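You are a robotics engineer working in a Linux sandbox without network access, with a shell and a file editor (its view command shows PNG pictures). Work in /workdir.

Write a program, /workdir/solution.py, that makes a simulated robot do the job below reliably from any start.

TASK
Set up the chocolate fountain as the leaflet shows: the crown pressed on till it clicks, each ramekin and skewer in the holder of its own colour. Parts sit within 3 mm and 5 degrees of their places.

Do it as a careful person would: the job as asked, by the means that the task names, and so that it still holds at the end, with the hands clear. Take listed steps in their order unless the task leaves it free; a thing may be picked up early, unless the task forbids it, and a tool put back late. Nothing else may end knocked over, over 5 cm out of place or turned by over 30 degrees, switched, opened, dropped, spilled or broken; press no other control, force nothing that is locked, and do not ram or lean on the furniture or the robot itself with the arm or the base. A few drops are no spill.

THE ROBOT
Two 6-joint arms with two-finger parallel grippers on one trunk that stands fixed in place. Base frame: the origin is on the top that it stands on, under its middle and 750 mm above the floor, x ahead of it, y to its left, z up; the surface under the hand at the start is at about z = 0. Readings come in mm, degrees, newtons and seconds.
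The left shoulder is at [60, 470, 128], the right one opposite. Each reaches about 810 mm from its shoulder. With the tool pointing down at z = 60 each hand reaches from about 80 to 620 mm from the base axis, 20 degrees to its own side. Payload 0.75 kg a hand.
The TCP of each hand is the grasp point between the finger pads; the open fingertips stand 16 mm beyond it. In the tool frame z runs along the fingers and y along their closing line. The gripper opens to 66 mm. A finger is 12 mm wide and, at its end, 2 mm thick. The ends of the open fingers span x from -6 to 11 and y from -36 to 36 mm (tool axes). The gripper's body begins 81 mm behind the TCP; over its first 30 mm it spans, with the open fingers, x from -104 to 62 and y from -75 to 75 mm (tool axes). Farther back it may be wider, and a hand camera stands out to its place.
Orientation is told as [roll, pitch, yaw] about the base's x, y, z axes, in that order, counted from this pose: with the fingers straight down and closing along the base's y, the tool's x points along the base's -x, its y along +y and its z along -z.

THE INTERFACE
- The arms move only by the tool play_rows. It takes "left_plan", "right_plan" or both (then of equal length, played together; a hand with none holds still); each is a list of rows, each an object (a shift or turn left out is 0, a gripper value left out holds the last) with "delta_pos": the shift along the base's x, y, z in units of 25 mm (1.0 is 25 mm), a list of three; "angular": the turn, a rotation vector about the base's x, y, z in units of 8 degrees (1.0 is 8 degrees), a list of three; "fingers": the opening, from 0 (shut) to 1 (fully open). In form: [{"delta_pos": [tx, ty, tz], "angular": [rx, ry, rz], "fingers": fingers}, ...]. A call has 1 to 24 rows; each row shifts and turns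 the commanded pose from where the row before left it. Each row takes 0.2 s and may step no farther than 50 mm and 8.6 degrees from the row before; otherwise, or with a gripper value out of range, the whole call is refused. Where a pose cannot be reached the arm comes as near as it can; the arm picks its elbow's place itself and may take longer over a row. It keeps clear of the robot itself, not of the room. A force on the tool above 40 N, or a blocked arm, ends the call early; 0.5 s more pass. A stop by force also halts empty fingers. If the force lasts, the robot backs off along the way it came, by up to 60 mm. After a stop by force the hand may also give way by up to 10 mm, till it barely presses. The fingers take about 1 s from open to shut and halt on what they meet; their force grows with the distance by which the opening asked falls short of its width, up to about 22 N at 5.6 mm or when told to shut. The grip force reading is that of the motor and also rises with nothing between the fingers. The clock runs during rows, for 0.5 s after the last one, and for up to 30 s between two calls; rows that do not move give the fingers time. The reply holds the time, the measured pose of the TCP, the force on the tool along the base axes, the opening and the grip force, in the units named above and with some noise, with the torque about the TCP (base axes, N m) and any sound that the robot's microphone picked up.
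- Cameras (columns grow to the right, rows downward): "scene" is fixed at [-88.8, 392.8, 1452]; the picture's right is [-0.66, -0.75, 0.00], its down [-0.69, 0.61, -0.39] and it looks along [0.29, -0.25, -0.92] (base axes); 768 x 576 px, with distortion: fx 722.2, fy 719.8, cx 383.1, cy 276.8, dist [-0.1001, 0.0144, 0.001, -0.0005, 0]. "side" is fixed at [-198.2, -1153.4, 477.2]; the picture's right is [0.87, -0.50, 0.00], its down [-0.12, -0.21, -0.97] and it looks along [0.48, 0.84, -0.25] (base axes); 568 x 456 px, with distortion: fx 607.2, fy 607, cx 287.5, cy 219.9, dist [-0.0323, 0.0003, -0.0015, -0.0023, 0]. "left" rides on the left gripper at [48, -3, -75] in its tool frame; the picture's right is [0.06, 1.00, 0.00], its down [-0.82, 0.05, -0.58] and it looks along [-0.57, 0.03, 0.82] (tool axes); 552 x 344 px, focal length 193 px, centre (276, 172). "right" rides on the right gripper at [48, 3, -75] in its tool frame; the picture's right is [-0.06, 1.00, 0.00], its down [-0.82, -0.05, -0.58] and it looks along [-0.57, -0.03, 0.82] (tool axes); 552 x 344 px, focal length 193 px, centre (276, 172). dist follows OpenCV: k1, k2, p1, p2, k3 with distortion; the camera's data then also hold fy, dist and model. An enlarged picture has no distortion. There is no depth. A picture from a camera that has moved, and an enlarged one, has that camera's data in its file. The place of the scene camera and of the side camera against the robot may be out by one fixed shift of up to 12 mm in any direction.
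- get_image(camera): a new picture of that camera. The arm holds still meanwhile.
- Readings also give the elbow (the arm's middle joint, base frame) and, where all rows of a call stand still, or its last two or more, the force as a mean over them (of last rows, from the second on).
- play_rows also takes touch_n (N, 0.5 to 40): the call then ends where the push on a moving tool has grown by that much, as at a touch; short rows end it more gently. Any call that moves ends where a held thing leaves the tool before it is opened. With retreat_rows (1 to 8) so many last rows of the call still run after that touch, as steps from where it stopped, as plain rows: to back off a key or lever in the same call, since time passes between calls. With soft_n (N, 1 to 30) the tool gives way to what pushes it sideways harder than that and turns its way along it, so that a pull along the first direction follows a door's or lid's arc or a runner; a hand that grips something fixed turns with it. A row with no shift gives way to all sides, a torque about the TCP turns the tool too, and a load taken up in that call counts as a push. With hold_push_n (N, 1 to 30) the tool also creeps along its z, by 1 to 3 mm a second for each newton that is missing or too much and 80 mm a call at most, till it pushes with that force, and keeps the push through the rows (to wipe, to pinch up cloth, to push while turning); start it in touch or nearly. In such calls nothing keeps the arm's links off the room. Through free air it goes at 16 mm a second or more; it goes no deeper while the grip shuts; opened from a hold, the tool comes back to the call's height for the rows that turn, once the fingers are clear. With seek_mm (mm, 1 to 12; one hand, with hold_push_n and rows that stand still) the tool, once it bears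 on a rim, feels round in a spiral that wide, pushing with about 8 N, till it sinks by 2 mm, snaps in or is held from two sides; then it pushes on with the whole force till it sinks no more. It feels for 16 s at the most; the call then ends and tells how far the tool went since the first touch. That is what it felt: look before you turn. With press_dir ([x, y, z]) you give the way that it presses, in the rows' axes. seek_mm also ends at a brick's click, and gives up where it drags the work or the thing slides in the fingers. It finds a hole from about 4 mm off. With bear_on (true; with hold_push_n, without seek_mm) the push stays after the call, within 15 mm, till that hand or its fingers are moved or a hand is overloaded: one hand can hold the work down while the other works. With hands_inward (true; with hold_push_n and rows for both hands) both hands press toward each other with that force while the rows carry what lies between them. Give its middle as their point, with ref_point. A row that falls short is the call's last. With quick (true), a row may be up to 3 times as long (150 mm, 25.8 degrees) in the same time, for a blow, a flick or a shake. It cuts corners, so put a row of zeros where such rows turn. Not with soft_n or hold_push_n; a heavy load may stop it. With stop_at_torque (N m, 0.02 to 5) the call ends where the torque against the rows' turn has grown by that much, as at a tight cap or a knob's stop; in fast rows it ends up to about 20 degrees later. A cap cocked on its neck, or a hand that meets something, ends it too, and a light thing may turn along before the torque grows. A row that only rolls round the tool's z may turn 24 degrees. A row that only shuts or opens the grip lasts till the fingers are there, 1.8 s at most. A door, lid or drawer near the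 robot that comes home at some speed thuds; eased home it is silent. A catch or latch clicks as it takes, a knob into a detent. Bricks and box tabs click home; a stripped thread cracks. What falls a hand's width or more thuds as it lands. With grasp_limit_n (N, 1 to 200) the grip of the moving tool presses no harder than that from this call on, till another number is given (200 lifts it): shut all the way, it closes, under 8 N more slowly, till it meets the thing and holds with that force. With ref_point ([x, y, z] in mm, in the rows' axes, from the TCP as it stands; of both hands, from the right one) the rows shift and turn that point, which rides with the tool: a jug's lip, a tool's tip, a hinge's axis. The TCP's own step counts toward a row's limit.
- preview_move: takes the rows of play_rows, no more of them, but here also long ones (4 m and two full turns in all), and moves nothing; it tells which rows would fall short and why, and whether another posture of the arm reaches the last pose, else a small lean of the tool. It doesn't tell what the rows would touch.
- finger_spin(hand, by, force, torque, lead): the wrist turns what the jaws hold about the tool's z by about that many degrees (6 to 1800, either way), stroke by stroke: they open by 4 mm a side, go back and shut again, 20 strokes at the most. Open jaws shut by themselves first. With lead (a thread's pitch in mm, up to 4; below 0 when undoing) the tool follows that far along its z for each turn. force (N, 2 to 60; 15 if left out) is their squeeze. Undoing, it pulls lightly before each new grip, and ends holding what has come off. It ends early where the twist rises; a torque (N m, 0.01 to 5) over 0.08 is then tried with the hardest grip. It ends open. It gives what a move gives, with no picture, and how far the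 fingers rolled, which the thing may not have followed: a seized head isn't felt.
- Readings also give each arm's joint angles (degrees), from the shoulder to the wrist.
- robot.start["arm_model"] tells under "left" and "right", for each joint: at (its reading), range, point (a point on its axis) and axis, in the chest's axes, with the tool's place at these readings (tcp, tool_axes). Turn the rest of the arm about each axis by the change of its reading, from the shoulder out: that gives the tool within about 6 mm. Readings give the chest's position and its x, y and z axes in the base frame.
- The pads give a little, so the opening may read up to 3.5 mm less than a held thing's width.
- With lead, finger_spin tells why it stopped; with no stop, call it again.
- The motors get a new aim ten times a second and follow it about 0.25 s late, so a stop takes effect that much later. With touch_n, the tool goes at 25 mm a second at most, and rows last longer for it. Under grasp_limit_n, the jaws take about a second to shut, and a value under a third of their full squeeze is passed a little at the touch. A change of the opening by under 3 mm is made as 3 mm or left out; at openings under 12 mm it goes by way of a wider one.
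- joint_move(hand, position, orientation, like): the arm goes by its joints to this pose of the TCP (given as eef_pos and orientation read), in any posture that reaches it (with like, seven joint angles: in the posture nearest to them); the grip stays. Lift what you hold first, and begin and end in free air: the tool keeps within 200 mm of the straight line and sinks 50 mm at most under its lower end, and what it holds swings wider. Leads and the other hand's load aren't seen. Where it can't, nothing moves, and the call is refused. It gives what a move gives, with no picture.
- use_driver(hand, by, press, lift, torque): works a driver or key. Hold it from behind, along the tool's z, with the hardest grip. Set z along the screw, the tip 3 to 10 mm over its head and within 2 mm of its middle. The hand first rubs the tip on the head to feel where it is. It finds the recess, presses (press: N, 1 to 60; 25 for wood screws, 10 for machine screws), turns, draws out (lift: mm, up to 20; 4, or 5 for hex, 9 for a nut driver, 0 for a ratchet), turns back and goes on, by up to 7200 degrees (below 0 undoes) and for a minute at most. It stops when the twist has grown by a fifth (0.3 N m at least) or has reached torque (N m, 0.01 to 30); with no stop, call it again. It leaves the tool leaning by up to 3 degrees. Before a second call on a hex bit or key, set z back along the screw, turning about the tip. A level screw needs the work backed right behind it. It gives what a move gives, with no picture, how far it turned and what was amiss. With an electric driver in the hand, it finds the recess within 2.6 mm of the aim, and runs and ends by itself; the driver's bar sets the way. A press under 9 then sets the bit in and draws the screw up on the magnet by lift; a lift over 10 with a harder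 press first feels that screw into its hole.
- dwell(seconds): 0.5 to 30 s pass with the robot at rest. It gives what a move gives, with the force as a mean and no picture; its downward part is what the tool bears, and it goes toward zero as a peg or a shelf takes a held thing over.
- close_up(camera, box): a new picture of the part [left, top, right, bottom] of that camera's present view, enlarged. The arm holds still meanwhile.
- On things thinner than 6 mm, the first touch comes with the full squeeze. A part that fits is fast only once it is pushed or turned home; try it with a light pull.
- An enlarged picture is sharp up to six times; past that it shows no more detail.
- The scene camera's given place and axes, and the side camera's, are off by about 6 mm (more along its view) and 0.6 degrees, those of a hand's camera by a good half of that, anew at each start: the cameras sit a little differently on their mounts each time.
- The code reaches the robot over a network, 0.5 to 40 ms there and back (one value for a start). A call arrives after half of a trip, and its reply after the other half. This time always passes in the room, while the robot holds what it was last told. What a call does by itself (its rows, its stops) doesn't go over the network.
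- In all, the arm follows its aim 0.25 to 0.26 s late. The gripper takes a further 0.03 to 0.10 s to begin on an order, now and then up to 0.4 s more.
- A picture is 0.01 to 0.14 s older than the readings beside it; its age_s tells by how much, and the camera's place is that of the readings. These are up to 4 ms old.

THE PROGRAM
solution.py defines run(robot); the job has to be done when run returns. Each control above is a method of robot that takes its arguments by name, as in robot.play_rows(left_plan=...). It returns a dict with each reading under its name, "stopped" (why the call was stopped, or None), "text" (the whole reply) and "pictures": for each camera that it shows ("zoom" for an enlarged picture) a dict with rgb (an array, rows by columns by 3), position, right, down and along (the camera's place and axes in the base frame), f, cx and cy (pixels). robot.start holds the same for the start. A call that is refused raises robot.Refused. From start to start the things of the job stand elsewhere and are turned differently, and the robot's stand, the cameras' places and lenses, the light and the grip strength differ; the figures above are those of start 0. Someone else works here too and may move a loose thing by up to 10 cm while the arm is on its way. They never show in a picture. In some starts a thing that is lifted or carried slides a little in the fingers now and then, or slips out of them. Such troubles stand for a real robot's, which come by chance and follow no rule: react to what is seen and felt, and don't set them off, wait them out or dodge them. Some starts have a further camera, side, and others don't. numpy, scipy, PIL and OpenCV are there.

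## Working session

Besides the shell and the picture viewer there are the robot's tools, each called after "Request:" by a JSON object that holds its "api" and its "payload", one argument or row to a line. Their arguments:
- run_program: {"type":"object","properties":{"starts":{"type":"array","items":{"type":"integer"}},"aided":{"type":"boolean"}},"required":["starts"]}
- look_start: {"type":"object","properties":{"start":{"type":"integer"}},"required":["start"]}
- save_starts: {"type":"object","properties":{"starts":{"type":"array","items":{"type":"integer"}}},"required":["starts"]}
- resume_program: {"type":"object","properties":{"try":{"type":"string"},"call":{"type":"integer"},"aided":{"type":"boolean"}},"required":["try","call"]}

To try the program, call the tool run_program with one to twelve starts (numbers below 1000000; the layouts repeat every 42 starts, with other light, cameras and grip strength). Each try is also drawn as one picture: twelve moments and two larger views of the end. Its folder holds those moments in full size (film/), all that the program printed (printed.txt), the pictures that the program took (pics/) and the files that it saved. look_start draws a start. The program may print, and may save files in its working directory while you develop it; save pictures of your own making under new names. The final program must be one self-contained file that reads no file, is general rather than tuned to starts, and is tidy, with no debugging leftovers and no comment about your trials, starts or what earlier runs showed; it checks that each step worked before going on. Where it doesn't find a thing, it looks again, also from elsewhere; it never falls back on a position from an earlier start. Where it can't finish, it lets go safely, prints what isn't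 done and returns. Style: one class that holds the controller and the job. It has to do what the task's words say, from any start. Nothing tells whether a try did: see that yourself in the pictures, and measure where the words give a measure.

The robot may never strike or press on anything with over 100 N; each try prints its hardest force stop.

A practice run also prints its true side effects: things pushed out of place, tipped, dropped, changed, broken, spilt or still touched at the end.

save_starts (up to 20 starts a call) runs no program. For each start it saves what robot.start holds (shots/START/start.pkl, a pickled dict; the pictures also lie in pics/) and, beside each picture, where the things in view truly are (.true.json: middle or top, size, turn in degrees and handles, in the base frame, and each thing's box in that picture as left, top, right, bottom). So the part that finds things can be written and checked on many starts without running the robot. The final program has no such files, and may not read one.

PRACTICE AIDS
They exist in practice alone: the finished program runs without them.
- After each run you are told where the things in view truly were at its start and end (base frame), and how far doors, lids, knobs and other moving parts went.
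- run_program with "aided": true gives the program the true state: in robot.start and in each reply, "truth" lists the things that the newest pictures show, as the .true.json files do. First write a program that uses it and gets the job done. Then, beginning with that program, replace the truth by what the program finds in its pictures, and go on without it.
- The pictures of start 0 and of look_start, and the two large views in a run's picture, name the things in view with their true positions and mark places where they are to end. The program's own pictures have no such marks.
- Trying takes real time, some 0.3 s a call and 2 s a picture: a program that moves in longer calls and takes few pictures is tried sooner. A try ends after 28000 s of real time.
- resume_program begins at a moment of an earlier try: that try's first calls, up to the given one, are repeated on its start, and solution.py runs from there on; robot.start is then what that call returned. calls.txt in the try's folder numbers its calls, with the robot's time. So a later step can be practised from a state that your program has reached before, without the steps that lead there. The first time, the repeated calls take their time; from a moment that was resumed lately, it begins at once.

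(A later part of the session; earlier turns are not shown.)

```bash
cd /workdir/dev && cat src/c_kinds.py; cat /tmp/lean.py; cat harness.py
```

```text
# ---------------------------------------------------------------- the job

def kind(width, low, depth, lean, lift, rests=(), seat=None, gates=(), leans=range(-90, 91, 5), high=None, near=1):
    """How a kind of part is held, found and fitted.

    width: across the place where it is gripped; low: height on it of the fingers' lowest corner;
    depth: how far the fingertips reach past its axis; lean: the tool's best angle to that axis;
    lift: how far it is raised to come free; rests: tilts in which it may lie about;
    seat: height of its foot over the base's;
    gates: for each narrow place on the way down, the height over the seat at which it is met,
    the height on the part that meets it, and how nearly it has to be hit;
    leans: the angles that will do; high: what low is for a part that is taken upside down;
    near: how far it is aimed toward the shoulder, since the wrist drives it outward once it catches on a rim.
    """
    return Record(width=width, low=low, depth=depth, lean=lean, lift=lift, rests=rests, seat=seat, gates=gates,
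                  rise=gates[0][0] + 22 if gates else 0, leans=leans, high=high, near=near)


ANY_LEAN = range(-150, 151, 5)
KINDS = {
    "ramekin": kind(54, 16, 13, 15, 30, (0, 22, 45, 69, 90), 12, [(6, 0, 1.0)], ANY_LEAN, 33),
    "basin": kind(58, 6, 7, 10, 30, (0, 8), 66, [(18, 0, 0.8), (6, 0, 0.9)]),
    "auger": kind(9, 126, 10, 20, 35, (0, 90), 70, [(14, 0, 0.8)]),
    "tower": kind(42, 59, 13, 45, 30, (0, 87), 70, [(142, 0, 2.0), (124, 0, 0.9), (12, 0, 0.9)]),
    "large tier": kind(49.2, 20.3, 5, 20, 30, (0, 12), 109.2, [(87, 16, 2.5), (52, 16, 1.5), (27, 16, 0.6)]),
    "medium tier": kind(43.2, 17.3, 5, 20, 30, (0, 13), 140, [(59, 13, 2.5), (47, 13, 1.5), (24, 13, 0.6)]),
    "small tier": kind(37.2, 15.3, 5, 20, 30, (0, 15), 167, [(34, 11, 2.5), (22, 11, 0.6)], near=0),
    "crown": kind(50.6, 10, 9, 20, 30, (0, 25, 46, 68, 88), 191, [(21, 0, 2.5), (9, 0, 0.6)], ANY_LEAN, 24.5),
    "skewer": kind(12, 105, 13, 17, 44, (0, 88), 12, [(30, 0, 1.2)], range(5, 31, 5)),
}
# Grips by which a skewer is passed from hand to hand.
BY_THE_NECK = kind(12, 82, 9, 85, 44, leans=(-90, -85, -80, -75, 75, 80, 85, 90))
BY_THE_END = kind(12, 110, 9, 60, 44)
ORDER = tuple(KINDS)
ON_THE_TOWER = ORDER[4:8]
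# Holders on the base: their places, and points on them that show their colour even where flat tops glare.
HOLDERS = {"ramekin": (RINGS, circle(24, 16.9, 60)),
           "skewer": (TUBES, np.r_[circle(6.6, 42.1, 40), circle(4.2, 40.9, 40)])}
BOARD_TOP = 12.0
# Corners of the board and the table, from the middle of the skewers' rack; x of the table's edge behind the mast.
BOARD = (np.array([-277.0, -143.0]), np.array([33.0, 702.0]))
TABLE = (np.array([-520.0, -320.0]), np.array([130.0, 870.0]))
NEAR_EDGE = -45
WORKSPACE = [np.array([x, y, BOARD_TOP]) for x in (20, 260, 500) for y in (-440, -200, 40, 280, 500)]
CELL = 127
# Room that the hand leaves to other things: as a rule, and where a part can't be got at otherwise.
GAPS = (2.5, -1, -4)
# Aims for the tries at a narrow place, in mm away from the shoulder and across.
NUDGES = np.array([(0, 0, 0), (-1, 0, 0), (1.5, 0, 0), (-0.5, 1.5, 0), (-0.5, -1.5, 0), (-2, 0, 0)])
# Shares of a shape's edges that a fit must find: where it is expected, where it is sought, to end a search.
FOUND, LIKELY, CERTAIN = 0.42, 0.5, 0.7
# Views of the base for calibrating: bearing, lean and roll of the tool, aim past its middle, least distance.
LOOKOUTS = [(0, 5, 0, 0, 300), (-35, 20, 0, 0, 300), (-20, 30, 70, 0, 300), (0, 40, 110, 0, 280),
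            (0, 25, 30, 0, 280), (15, -10, 0, 0, 280), (40, 20, 0, 0, 300), (20, 30, -70, 0, 300),
            (0, 40, -110, 0, 280), (0, 25, 0, 110, 220), (20, 15, 0, 70, 180), (0, 5, 0, 60, 180)]


def among(thing, things):
    return any(thing is other for other in things)


def missing(parts):
    """One of each kind of the parts whose place isn't known."""
    return {part.kind: part for part in parts if part.frame is None}


def bodies(things):
    return [(SHAPES[thing.kind], thing.frame) for thing in things]


def middle(name, frame):
    return apply(frame, SHAPES[name][0].middle)


def outline(part):
    return apply(part.frame, surface_points(part.kind))


def seen_end_on(fit):
    """Whether the fitted part points at the camera.  Any round thing can pass for a long part that does."""
    sight = middle(fit.kind, fit.frame) - fit.view.frame[:3, 3]
    return abs(sight @ fit.frame[:3, 2]) > 0.99 * norm(sight)


def telling(fits):
    """The fits that say something about their part, best first."""
    return sorted((fit for fit in fits if fit.kind not in ("auger", "skewer") or not seen_end_on(fit)),
                  key=lambda fit: -fit.evidence)


def colour_of(fit):
    """The colour of a fitted skewer's handle, or of a ramekin's wall where it mirrors neither lamp nor table."""
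    if fit.kind == "skewer":
        points = apply(fit.frame, np.r_[circle(5.6, 126.8, 16), circle(3, 128.1, 16), circle(6.1, 105, 16)])
    elif abs(fit.frame[2, 2]) > 0.6:
        points = apply(fit.frame, circle(24.6, 30 if fit.frame[2, 2] > 0 else 10, 60))
    else:
        points = apply(fit.frame, circle(27.1, 28, 60))
        points = points[np.argsort(points[:, 2])[40:]]
    return colour_at(fit.view, points, [(SHAPES[fit.kind], fit.frame)])


import sys; sys.path.insert(0,'/workdir/dev')
import glob,pickle,numpy as np, job as J, rec
from job import *
np.set_printoptions(precision=1,suppress=True,linewidth=200)
R=[]
for run in map(int,sys.argv[1:]):
  for d in sorted(glob.glob('/workdir/runs/%03d_start*'%run)):
    start=int(d.split('start')[1])
    if 'set up.' not in open(d+'/printed.txt').read(): continue
    s,C=rec.calls(run,start); S=rec.state(run,start,sorted(glob.glob(d+'/state_????.pkl'))[-1][-8:-4])
    n=max(i for i,c in enumerate(C) if c[0]=='close_up' and c[1]['camera']=='scene' and c[1]['box'][2]-c[1]['box'][0]>140)
    p=rec.picture(C,n+1); view=make_view(p,S.scene_fix@camera_pose(p)); B=S.base.frame
    sk=[(SHAPES['skewer'],B@pose(position=t+12*UP)) for t in TUBES]
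    stack=[(SHAPES[k],B@pose(position=KINDS[k].seat*UP)) for k in ORDER[1:8]]
    f=locate(view,[(SHAPES['base'],B)],B[:3,3],doubt_of(B,(1,1,.3),.03,.5),stack+sk); B=f.move@B
    row=[]
    for t in TUBES:
        F=B@pose(position=t+12*UP)
        g=locate(view,[(SHAPES['skewer'],F)],apply(F,15*UP),doubt_of(F,(.1,.1,.1),2.5),stack+[(SHAPES['base'],B)])
        off=(inverse(F)@g.move@F); m=apply(off,64*UP)[:2]
        row.append(norm(m) if g.score>.5 else np.nan); R.append((*m,g.score))
    print(run,start,'%.2f'%f.score,np.array(row),flush=True)
R=np.array(R); R=R[R[:,2]>.5]; r=norm(R[:,:2]); print(len(R),np.percentile(r,[5,25,50,75,90,95,100]).round(2).tolist(),(r>3).mean())
import cv2
im=np.full((500,500,3),255,np.uint8); cv2.circle(im,(250,250),180,(0,0,255)); cv2.circle(im,(250,250),120,(200,200,200))
for x,y,_ in R: cv2.circle(im,(int(250+60*x),int(250-60*y)),3,(0,0,0),-1)
cv2.imwrite('/workdir/dev/m.png',im)
"""Development wrapper: records calls, logs steps and draws every fit."""
import sys,os,time,pickle,traceback,copy
import numpy as np, cv2
cv2.setNumThreads(1)
import job as J, dbg
LOG=None; N=[0]; T0=time.time(); REC=[]
def log(*a): print('%4d'%N[0],*a,file=LOG,flush=True)
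class Tap:
    def __init__(s,robot): s.robot=robot; s.start=robot.start; s.Refused=robot.Refused
    def __getattr__(s,name):
        def call(**kw):
            r=getattr(s.robot,name)(**kw); N[0]+=1
            keep={k:v for k,v in r.items() if k!='pictures'}
            if r.get('pictures'): keep['pictures']={k:{**p,'rgb':cv2.imencode('.jpg',p['rgb'],[1,97,cv2.IMWRITE_JPEG_SAMPLING_FACTOR,cv2.IMWRITE_JPEG_SAMPLING_FACTOR_444])[1]} for k,p in r['pictures'].items()}
            pickle.dump((name,kw,keep),s.f); s.f.flush()
            if r.get('stopped'): log('STOP',r['stopped'])
            for k in r:
                if 'out of reach' in k: log('STOP short',r[k])
            for line in r.get('text','').splitlines():
                if 'sound' in line.lower() or 'heard' in line.lower() or 'note' in line.lower(): log('HEARD',line[:200])
            return r
        return call
def tilt(F): return np.degrees(np.arccos(np.clip(F[2,2],-1,1)))
def fmt(F): return 'None' if F is None else '%s t%.1f'%(F[:3,3].round(1),tilt(F))
FITS=[]
def shot(view,bodies,others,label):
    im=dbg.overlay(view,bodies,others,size=400); cv2.putText(im,'%d %s'%(N[0],label),(4,16),0,.5,(0,255,255),1,cv2.LINE_AA)
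    cv2.imwrite('fits/%04d_%d.jpg'%(N[0],len([f for f in FITS if f==N[0]])),im[...,::-1]); FITS.append(N[0])
def wrap(name,after=None,before=None):
    old=getattr(J.FountainJob,name)
    def new(s,*a,**k):
        b=before(s,*a,**k) if before else None
        r=old(s,*a,**k)
        if after: after(s,r,b,*a,**k)
        return r
    setattr(J.FountainJob,name,new)
LAST={}
oldloc=J.locate
def locate(view,bodies,centre,doubt,others=(),**k):
    f=oldloc(view,bodies,centre,doubt,others,**k); LAST.update(view=view,bodies=bodies,fit=f,others=others)
    who=sys._getframe(1).f_code.co_name
    if who not in('fit_part','fit_rack','find_base','<listcomp>'):
        log('   locate',who,bodies[0][0][0].name,'score %.2f n %d'%(f.score,len(f.edges.points)),f.motion[:3].round(1),np.degrees(f.motion[3:6]).round(2),'sd',np.sqrt(np.diag(f.doubt))[:3] if f.score else '')
        shot(view,[(s,f.move@F) for s,F in bodies],others,'%s %.2f'%(who,f.score))
    return f
J.locate=locate
def a_fit(s,r,b,view,part,frame,shift,tl):
    who=sys._getframe(2).f_code.co_name; name=part.kind
    if who in('<listcomp>','search','<genexpr>','fit_lying','fit_upright','rate_rack'): return
    if who=='review' and r.score>.55: return
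    if who=='look_closer': who=sys._getframe(3).f_code.co_name
    log('   fit',who,view.camera,name,'%.2f n%d'%(r.score,len(r.edges.points)),fmt(r.frame),'moved',(J.middle(name,r.frame)-J.middle(name,frame)).round(1),'%.1fdeg'%np.degrees(J.angle_between(r.frame[:3,2],frame[:3,2])))
    shot(view,[(J.SHAPES[name],r.frame)],s.others([part]),'%s %.2f'%(name,r.score))
wrap('fit_part',a_fit)
def state(s): return {k:v for k,v in s.__dict__.items() if k not in('robot','troubles')}
def dump(s,tag): pickle.dump(state(s),open('state_%s.pkl'%tag,'wb'))
def a_cal(s,r,b):
    for a in s.arms.values(): log('CAL',a.side,np.degrees(a.offsets),a.home-J.SHOULDERS[a.side],a.mount[:3,3]-a.told_mount[:3,3],'%.4f'%a.lens)
    log('CAL base',fmt(s.base.frame),'%.0fs'%(time.time()-T0))
wrap('calibrate',a_cal)
def a_survey(s,r,b):
    log('SURVEY rack',fmt(s.rack),'%.0fs'%(time.time()-T0))
    for p in s.parts: log('  ',p.kind,None if p.frame is None else (J.middle(p.kind,p.frame).round(0),round(float(tilt(p.frame)))),p.colour if p.kind in('ramekin','skewer') else '',p.holder)
wrap('survey',a_survey)
def b_inst(s,part): log('INSTALL',part.kind,fmt(part.frame),'%.0fs'%(time.time()-T0)); dump(s,'%04d'%N[0])
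wrap('install',None,b_inst)
oldcs=J.FountainJob.check_seated
def cs(s,part):
    off=J.inverse(s.seat(part))@part.frame if part.frame is not None else None; r=oldcs(s,part)
    if off is None or J.norm(off[:3,3])<40: log('DONE' if r else 'NOT SEATED',part.kind,fmt(off))
    return r
J.FountainJob.check_seated=cs
def pl(r): return (r.arm.side,r.lean,round(float(r.cost),1)) if r.cost<np.inf else None
def a_plan(s,r,b,part,*a,**k):
    if sys._getframe(2).f_code.co_name not in('plan_relay','plan_passing'): log('  plan',pl(r),'%.1fs'%(time.time()-b))
wrap('plan',a_plan,lambda s,*a,**k: time.time())
wrap('plan_relay',lambda s,r,b,*a: log('  RELAY',pl(r),fmt(getattr(r,'spot',None)),'%.1fs'%(time.time()-b)),lambda s,*a,**k: time.time())
def a_settle(s,r,b,arm,goal,point,*a): log('  settle',N[0]-b,(J.apply(s.tool(arm),point)-J.apply(goal,point)).round(1))
wrap('settle',a_settle,lambda s,*a:N[0])
wrap('set_fingers',lambda s,r,b,arm,o: log('  grip',o,'->',r) if o==0 else 0)
def a_press(s,r,b,arm,height,aside=0,stir=0): log('  stir' if stir else '  push','to %.0f h %.1f'%(height,r),'off',(J.apply(s.tool(arm),arm.hold[:3,3])-s.seat(arm.part)[:3,3])[:2].round(1),'F',s.reading[arm.side+'_ft_force'])
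wrap('press',a_press)
def attempt(s,step,*a):
    try: step(*a)
    except s.troubles as t:
        s.last_trouble=str(t); log('TROUBLE',repr(t),'<',' '.join(f.name for f in traceback.extract_tb(t.__traceback__) if f.name not in('new','attempt')))
        if not isinstance(t,RuntimeError): log(traceback.format_exc())
        dump(s,'%04dt'%N[0]); return False
    return True
J.FountainJob.attempt=attempt
wrap('lose',None,lambda s,p: log('LOST',p.kind,fmt(p.frame))) if 0 else None
oldlose=J.FountainJob.lose
J.FountainJob.lose=staticmethod(lambda p: (log('LOST',p.kind,fmt(p.frame)),oldlose(p))[1])
wrap('find_again',lambda s,r,b,p: log('FOUND',p.kind,fmt(p.frame),p.holder))
wrap('travel',lambda s,r,b,arm,goal: log('  travel',arm.side,np.degrees(goal).round(),'err',(s.tool(arm)[:3,3]-J.chain(arm.shoulder,goal)[0][:3,3]).round(1)))
wrap('swing',lambda s,r,b,arm,goal: log('  swing',arm.side,np.degrees(goal).round(),np.degrees(s.joints(arm)).round()))
def strip(view,frame,e,text):
    F=J.inverse(view.frame)@frame; z=np.arange(90,-42,-.33); side=np.cross(F[:3,2],F[:3,3]); side/=J.norm(side)
    im=cv2.remap(view.rgb,J.pixels(view,J.apply(F,z[:,None]*J.UP)[:,None]+np.arange(-9,9.1,.3)[:,None]*side).astype(np.float32),None,cv2.INTER_LINEAR)[...,::-1].copy()
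    k=int(np.clip((93-e)/.33,0,len(im)-1)); im[k,:8]=im[k,-8:]=(0,255,0)
    cv2.putText(im,'%d'%N[0],(2,12),0,.4,(255,255,255)); cv2.putText(im,text,(2,30),0,.4,(255,255,255)); cv2.imwrite('fits/tip%04d.png'%N[0],im)
oldend=J.shaft_end
def shaft_end(view,frame):
    r=oldend(view,frame); log('  tip','%.1f %.2f'%r); strip(view,frame,r[0],'%.0f'%r[0]); return r
J.shaft_end=shaft_end
oldmiss=J.misses_mouth
def misses_mouth(view,frame,mouth):
    r=oldmiss(view,frame,mouth); grey=cv2.blur(J.strip_along(view,frame,mouth-np.arange(-8,20,.5),7).mean(2),(3,3))+2
    around=np.minimum.reduce([grey[:-24,7:-7],grey[24:,7:-7],grey[12:-12,:-14],grey[12:-12,14:]])
    log('  mouth','%.2f %.2f'%((around/grey[12:-12,7:-7]).max(),J.shaft_shows(view,frame,mouth-np.arange(16,28,.5)).mean())); strip(view,frame,mouth,str(r)); return r
J.misses_mouth=misses_mouth
wrap('is_genuine',lambda s,r,b,p,f: 0 if r or f.score<.5 else log('  not genuine',p.kind,'%.2f'%f.score,fmt(f.frame),'new %.2f'%s.newness(p,f.frame) if p.backdrop else ''))
def a_note(s,r,b,p,f):
    if p.kind!='skewer' or s.holder_colours and p.last_seen is not None:
        log('  note',p.kind,'%.2f ev %.2f'%(f.score,f.evidence),fmt(p.frame),'slid',(p.frame[2,3]-f.frame[2,3]).round(),'new %.2f'%s.newness(p,f.frame) if p.backdrop else '')
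        if tilt(f.frame)>5 or p.last_seen is not None: shot(f.view,[(J.SHAPES[p.kind],f.frame)],s.others([p]),'note %s %.2f'%(p.kind,f.score))
wrap('note',a_note)
wrap('oddities',lambda s,r,b,t: log('  odd',[o[:2].astype(int).tolist() for o in r]))
oldnov=J.FountainJob.novelties
def novelties(s,p):
    r=list(oldnov(s,p)); log('  new',[o.astype(int).tolist() for o in r]); dump(s,'%04dn'%N[0])
    cv2.imwrite('fits/%04d_9.jpg'%N[0],np.clip(s.last_glance.rgb[...,::-1]*.7+J.changes(p.backdrop.view,s.last_glance)[...,None]*(0,200,0),0,255).astype(np.uint8))
    return r
J.FountainJob.novelties=novelties
wrap('rate_rack',lambda s,r,b,v,f: log('  rack %.2f'%r[0],fmt(r[1])))
wrap('plan_passing',lambda s,r,b,*a: log('  PASS',pl(r)))
def inject(rates,seed):
    """Practice only: lets each part go once, somewhere along its carry, to exercise the recovery."""
    rng=np.random.default_rng(seed); old=J.FountainJob.travel
    def travel(s,arm,goal):
        p=arm.part
        if p and not hasattr(p,'tested'):
            p.tested=True
            if rng.random()<rates.get(p.kind,rates.get('*',0)):
                arm.shoulder=arm.home; path=s.route(arm,s.joints(arm),goal); path=path[:max(1,int(np.ceil(len(path)*rng.random()**.7)))]
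                if (np.sign(path[:,4])==np.sign(s.joints(arm)[4])).all():
                    s.follow(arm,path); log('DROP',p.kind,fmt(s.tool(arm)@arm.hold))
                    s.set_fingers(arm,min(66,arm.opening+8)); s.robot.dwell(seconds=1)
                    raise RuntimeError('let go for the test')
        return old(s,arm,goal)
    J.FountainJob.travel=travel
def run(robot,body=None):
    global LOG
    if os.path.exists('/workdir/dev/drops.txt'):
        start=int(''.join(c for c in os.getcwd().split('start')[-1] if c.isdigit()) or 0); rates=eval(open('/workdir/dev/drops.txt').read()).get(start)
        if rates: inject(rates,start)
    LOG=open('log.txt','w'); os.makedirs('fits',exist_ok=True); tap=Tap(robot); tap.__dict__['f']=open('calls.pkl','wb'); pickle.dump(robot.start,tap.f)
    try:
        (body or J.run)(tap)
    except Exception: log(traceback.format_exc()); print(traceback.format_exc()[-400:])
    import resource; log('END %.0fs cpu %.0fs mem %dMB'%(time.time()-T0,time.process_time(),resource.getrusage(resource.RUSAGE_SELF).ru_maxrss/1024))
def b_lih(s,arm,view=None): return arm.hold.copy()
def a_lih(s,r,b,arm,view=None):
    k=arm.part.kind; d=J.norm(J.apply(b,J.surface_points(k))-J.apply(arm.hold,J.surface_points(k))).max() if k!='auger' else max(J.norm(J.apply(b,z*J.UP)-J.apply(arm.hold,z*J.UP)) for z in (0,142))
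    if d>9: log('HOLD CHANGED',k,'%.0f mm'%d)
wrap('look_in_hand',a_lih,b_lih)
```

```bash
cd /workdir/dev && sed -n 1,275p src/d_job.py
```

```text
class FountainJob:
    """The controller of both arms and the job that they do."""

    def __init__(self, robot):
        self.robot = robot
        self.troubles = (RuntimeError, ValueError, robot.Refused)
        self.reading = robot.start
        self.overview = robot.start["pictures"]["scene"]
        self.scene_fix = np.eye(4)
        self.arms = {side: self.new_arm(side) for side in SHOULDERS}
        self.base = self.rack = None
        self.fixtures, self.parts, self.sightings, self.sockets = [], [], [], []
        self.holder_colours, self.last_glance = {}, None
        self.clicked = False
        self.stance, self.failed_stances, self.least_gap = None, [], GAPS[0]
        self.last_trouble = "it would not stay in place"

    def new_arm(self, side):
        picture = self.robot.start["pictures"][side]
        mount = inverse(self.read_tool(side)) @ camera_pose(picture)
        return Record(side=side, command=self.read_tool(side), adrift=True, way=np.zeros(6), bias=np.zeros(6),
                      offsets=np.zeros(6), shoulder=np.array(SHOULDERS[side]), home=np.array(SHOULDERS[side]),
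                      picture=picture, told_mount=mount, mount=mount, lens=1.0,
                      opening=FULL_OPENING, part=None, grip=None, hold=None, sighted=False, parked=False)

    # ------------------------------------------------------------ moving

    def read_tool(self, side):
        rotation = Rotation.from_euler("xyz", self.reading[side + "_orientation"], degrees=True).as_matrix()
        return pose(rotation @ DOWNWARD, self.reading[side + "_eef_pos"])

    def read_joints(self, side, tool=None):
        told = np.radians(self.reading[side + "_joint angles"])[[0, 1, 3, 4, 5, 6]] * JOINT_SIGNS[side]
        joints = solve(SHOULDERS[side], self.read_tool(side) if tool is None else tool, told)
        return joints if abs(joints - told).max() < 2 * DEG else told

    def joints(self, arm):
        return self.read_joints(arm.side) + arm.offsets

    def tool(self, arm):
        return chain(arm.shoulder, self.joints(arm))[0]

    def play(self, arm, targets):
        """Sends the poses as rows.  False if the robot stopped short: its command is then known only roughly."""
        rows = []
        for target in targets:
            shift = target[:3, 3] - arm.command[:3, 3]
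            rotation = to_vector(target[:3, :3] @ arm.command[:3, :3].T) / DEG
            count = max(1, math.ceil(max(norm(shift) / 49, norm(rotation) / 8.5)))
            rows += [{"delta_pos": (shift / count / 25).tolist(), "angular": (rotation / count / 8).tolist(),
                      "fingers": 0.0 if arm.part else arm.opening / FULL_OPENING}] * count
            arm.command = target
        for first in range(0, len(rows), 24):
            self.reading = self.robot.play_rows(**{arm.side + "_plan": rows[first:first + 24]})
            if arm.part and arm.part.kind == "crown":
                self.clicked |= any(sound in str(self.reading.get("heard")) for sound in ("snap", "click"))
            if self.reading["stopped"]:
                arm.command, arm.way, arm.adrift = self.read_tool(arm.side), np.zeros(6), True
                return False
            if any(key.startswith(arm.side + " hand out of reach") for key in self.reading):
                joints, arm.adrift = self.read_joints(arm.side), True
                arm.command = chain(SHOULDERS[arm.side], joints + arm.bias + lag(joints, arm.way))[0]
                return False
        return True

    def halt(self):
        return RuntimeError("the arm was stopped: " + (self.reading["stopped"] or "it can't reach there"))

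    def swing(self, arm, joints):
        """Goes by the joints, which alone takes the wrist through its straight posture and sets the command anew."""
        arm.way, arm.parked = np.sign(joints - self.joints(arm)), False
        told = joints - arm.offsets + arm.bias + lag(joints, arm.way)
        tool = chain(SHOULDERS[arm.side], told)[0]
        self.reading = self.robot.joint_move(
            hand=arm.side, position=tool[:3, 3].tolist(),
            orientation=Rotation.from_matrix(tool[:3, :3] @ DOWNWARD).as_euler("xyz", degrees=True).tolist(),
            like=np.insert(told * JOINT_SIGNS[arm.side] / DEG, 2, 0).tolist())
        arm.adrift = bool(self.reading["stopped"])
        arm.command = self.read_tool(arm.side) if arm.adrift else tool
        if arm.adrift:
            raise self.halt()

    def follow(self, arm, path, learn=0.5):
        """Moves through the joint angles, leading each joint by its lag, and learns from what is left."""
        passed, moved, commands = self.joints(arm), np.zeros(6, bool), []
        arm.way, arm.parked = 0.6 * arm.way, False
        for joints in path:
            moving = abs(joints - passed) > LEAST_STEP
            arm.way = np.where(moving, np.sign(joints - passed), arm.way)
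            passed, moved = np.where(moving, joints, passed), moved | moving
            commands.append(passed - arm.offsets + arm.bias + lag(passed, arm.way))
        through = self.play(arm, chain(SHOULDERS[arm.side], np.array(commands + commands[-1:]))[0])
        if through:
            arm.bias = np.clip(arm.bias + learn * moved * (passed - self.joints(arm)), -2 * DEG, 2 * DEG)
        return through

    def line(self, arm, goal, step):
        """Joint angles along the straight way of the tool to the goal."""
        start, joints = self.tool(arm), self.joints(arm)
        shift, rotation = goal[:3, 3] - start[:3, 3], to_vector(goal[:3, :3] @ start[:3, :3].T)
        count, path = math.ceil(max(norm(shift) / step, norm(rotation) / (5 * DEG), 1)), []
        for share in np.arange(1, count + 1) / count:
            joints = solve(arm.shoulder, pose(from_vector(share * rotation) @ start[:3, :3],
                                              start[:3, 3] + share * shift), joints)
            path.append(joints)
        if np.isnan(path).any():
            raise RuntimeError("out of reach")
        return path

    def glide(self, arm, goal, step=12, learn=0.5):
        if not self.follow(arm, self.line(arm, goal, step), learn):
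            raise self.halt()

    def settle(self, arm, goal, point, aside, below, above):
        """Corrects the tool's pose till a point that rides with it is near enough to its aim, or is blocked."""
        bias, last = arm.bias, np.inf
        for _ in range(6):
            tool = self.tool(arm)
            error = apply(tool, point) - apply(goal, point)
            level = -below <= error[2] <= above
            if level and norm(error[:2]) <= aside and norm(to_vector(tool[:3, :3] @ goal[:3, :3].T)) < DEG:
                return
            if error[2] > max(above + 3, last - 1) or abs(arm.bias - bias).max() > DEG:
                arm.bias = bias
                self.ease(arm)
                return
            last = error[2]
            self.follow(arm, self.line(arm, shifted(goal, UP * (error[2] - 0.3) * level), 4))
            if self.reading["stopped"]:
                raise self.halt()

    def ease(self, arm):
        """Takes the push out of an arm that bears on something."""
        self.follow(arm, [self.joints(arm)], learn=0)

    def set_fingers(self, arm, opening):
        """Opens or shuts the fingers and tells how far apart they end."""
        self.reading = self.robot.play_rows(**{arm.side + "_plan": [{"fingers": opening / FULL_OPENING}]})
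        return self.reading[arm.side + "_opening"]

    # ------------------------------------------------------------ keeping clear

    def spheres(self, arm, joints, opening, load=None):
        """Centres and radii of spheres that cover the hand, its load (a part and its hold) and the arm."""
        tool, (shoulder, elbow, _, wrist) = chain(arm.shoulder, joints)
        hand = [finger_spheres(round(opening)), GRIPPER]
        if load:
            points = apply(load[1], surface_points(load[0].kind))
            hand.append(np.c_[points, np.zeros(len(points))])
        hand = np.concatenate(hand)
        links = [wrist + share * (elbow - wrist) for share in np.linspace(0, 1, 7)]
        links += [elbow + share * (shoulder - elbow) for share in (0.2, 0.4, 0.6)]
        return (np.concatenate([apply(tool, hand[:, :3]), np.stack(links, -2)], -2),
                np.r_[hand[:, 3], np.full(len(links), LINK_RADIUS)])

    def floor(self, points, margin=0):
        """Height of the board or the table under the points."""
        local = apply(inverse(self.rack), points)[..., :2]
        return BOARD_TOP * ((local > BOARD[0] - margin) & (local < BOARD[1] + margin)).all(-1)

    def room_gap(self, points):
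        """Distance from the mast, table, leaflet and wall; before the survey, from all that may stand about."""
        gap = np.minimum(norm(points[:, :2]) - 45, 60)
        if self.rack is None:
            over_base = 140 - norm(points[:, :2] - self.base.frame[:2, 3]) if self.base else -np.inf
            return np.minimum(gap, np.maximum(points[:, 2] - 175, np.minimum(over_base, points[:, 2] - 90)))
        x, y, z = apply(inverse(self.rack), points).T
        leaflet = np.maximum.reduce([(30 - x + 0.25 * z) * 0.97, z - 330, abs(y - 277) - 260])
        crockery = np.maximum(y - TABLE[0][1] + 20, points[:, 2] - 70)
        board = np.maximum.reduce([BOARD[0][0] - x, x - BOARD[1][0], BOARD[0][1] - y, y - BOARD[1][1],
                                   z - BOARD_TOP + 4])
        return np.minimum.reduce([gap, leaflet, crockery, board, 190 - x, z + 4])

    def clearance(self, arm, joints, opening, load=None, ignore=(), close=()):
        """For each set of joint angles, the least gap to anything.  Near the close parts less will do."""
        centres, radii = self.spheres(arm, joints, opening, load)
        points = centres.reshape(-1, 3)
        gap = self.room_gap(points)
        for thing in self.fixtures + self.parts:
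            if thing.frame is not None and not among(thing, ignore) and not (load and thing is load[0]):
                slack = 6 * among(thing, close)
                gap = np.minimum(gap, distance_from(SHAPES[thing.kind], thing.frame, points) + slack)
        other = self.other(arm)
        if not other.parked and not among(other, ignore):
            for centre, radius in zip(*self.spheres(other, self.joints(other), other.opening)):
                gap = np.minimum(gap, norm(points - centre) - radius)
        # The robot keeps the arm off its own pedestal, and goes by its joints' readings in that.
        as_read = self.spheres(arm, joints - arm.offsets, opening, load)[0][..., :-3, :] - arm.shoulder
        pedestal = norm(as_read - PEDESTAL.centre) - PEDESTAL.radius - radii[:-3]
        return np.minimum((gap.reshape(centres.shape[:-1]) - radii).min(-1), pedestal.min(-1))

    def other(self, arm):
        return next(other for other in self.arms.values() if other is not arm)

    def waypoints(self, arm, start, goal):
        """Postures to pass through: raised above both ends, and scattered between them."""
        rng, found = np.random.default_rng(0), []
        for joints in (start, goal):
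            tool, inward = chain(arm.shoulder, joints)[0], -polar(1, joints[0] / DEG)
            offsets = [up * UP + back * inward for up, back in
                       ((40, 0), (30, 60), (100, 0), (100, 90), (170, 40), (170, 160), (260, 120), (260, 260))]
            offsets += [30 * UP - back * tool[:3, 2] for back in (40, 100)]
            found.append(solve(arm.shoulder, shifted(tool, np.array(offsets)), joints))
        found.append(start + rng.random((90, 1)) * (goal - start)
                     + rng.normal((0, -15, -10, 0, 0, 0), (20, 20, 25, 15, 20, 15), (90, 6)) * DEG)
        found = np.concatenate(found)
        bent = (found[:, 2] > ELBOW_STRAIGHT + 15 * DEG) & (abs(found[:, 4]) > 12 * DEG)
        return found[bent & ((found > LOWEST + 4 * DEG) & (found < HIGHEST - 4 * DEG)).all(1)]

    def route(self, arm, start, goal):
        """Joint angles along the shortest clear way over the waypoints."""
        load = (arm.part, arm.hold) if arm.part else None
        opening = max(arm.opening, self.reading[arm.side + "_opening"])
        ends = self.clearance(arm, np.array([start, goal]), opening, load)

        def is_clear(path):
            need = np.minimum(ends[0] + 0.15 * span(start, path), ends[1] + 0.15 * span(goal, path)) - 3
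            return self.clearance(arm, path, opening, load) >= np.minimum(need, 18)

        stops = self.waypoints(arm, start, goal)
        stops = np.concatenate([[start, goal], stops[is_clear(stops)]])
        lengths, legs = span(stops[:, None], stops) + 30, {}
        for _ in range(600):
            total, before = dijkstra(lengths, indices=1, return_predecessors=True)
            if total[0] == np.inf:
                break
            way = [0]
            while way[-1] != 1:
                way.append(before[way[-1]])
            for a, b in zip(way, way[1:]):
                if (a, b) not in legs:
                    leg = np.linspace(stops[a], stops[b], math.ceil(lengths[a, b] / 11) + 1)[1:]
                    if not is_clear(leg).all():
                        lengths[a, b] = lengths[b, a] = np.inf
                        break
                    legs[a, b] = leg[::-3][::-1]
            else:
                return np.concatenate([legs[pair] for pair in zip(way, way[1:])])
        raise RuntimeError("no clear way")

    def travel(self, arm, goal):
        """Takes the arm through free air to the goal's joint angles."""
        arm.shoulder = arm.home
        for _ in range(2):
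            path = self.route(arm, self.joints(arm), goal)
            if len(path) > 1:
                path = np.insert(path, -1, (path[-2] + 2 * goal) / 3, 0)
            path = path[(abs(path[:, 4]) > 8 * DEG) | (np.arange(len(path)) == len(path) - 1)]
            for leg in np.split(path, np.flatnonzero(np.diff(np.sign(path[:, 4]))) + 1):
                if self.joints(arm)[4] * np.sign(leg[0, 4]) < 6 * DEG:
                    self.swing(arm, leg[0])
                if not self.follow(arm, leg):
                    raise self.halt()
            if arm.adrift:
                arm.bias = np.zeros(6)
                self.swing(arm, goal)
            if abs(self.joints(arm) - goal).max() < 8 * DEG:
                return
        raise RuntimeError("the arm did not arrive")

    def approach(self, arm, tool, offset):
        """Travels to a pose that lies off the tool's final one, in the posture of that."""
        self.travel(arm, solve(arm.shoulder, shifted(tool, offset), solve(arm.shoulder, tool)))

    def park(self, arm):
        """Folds the arm away to its own side, out of the scene camera's view."""
        if not arm.parked:
            self.travel(arm, np.radians([np.sign(arm.shoulder[1]) * 50, -15, 85, 0, 100, 0]))
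            arm.parked = True

    def park_both(self):
        for arm in self.arms.values():
            self.park(arm)

    # ------------------------------------------------------------ looking
```

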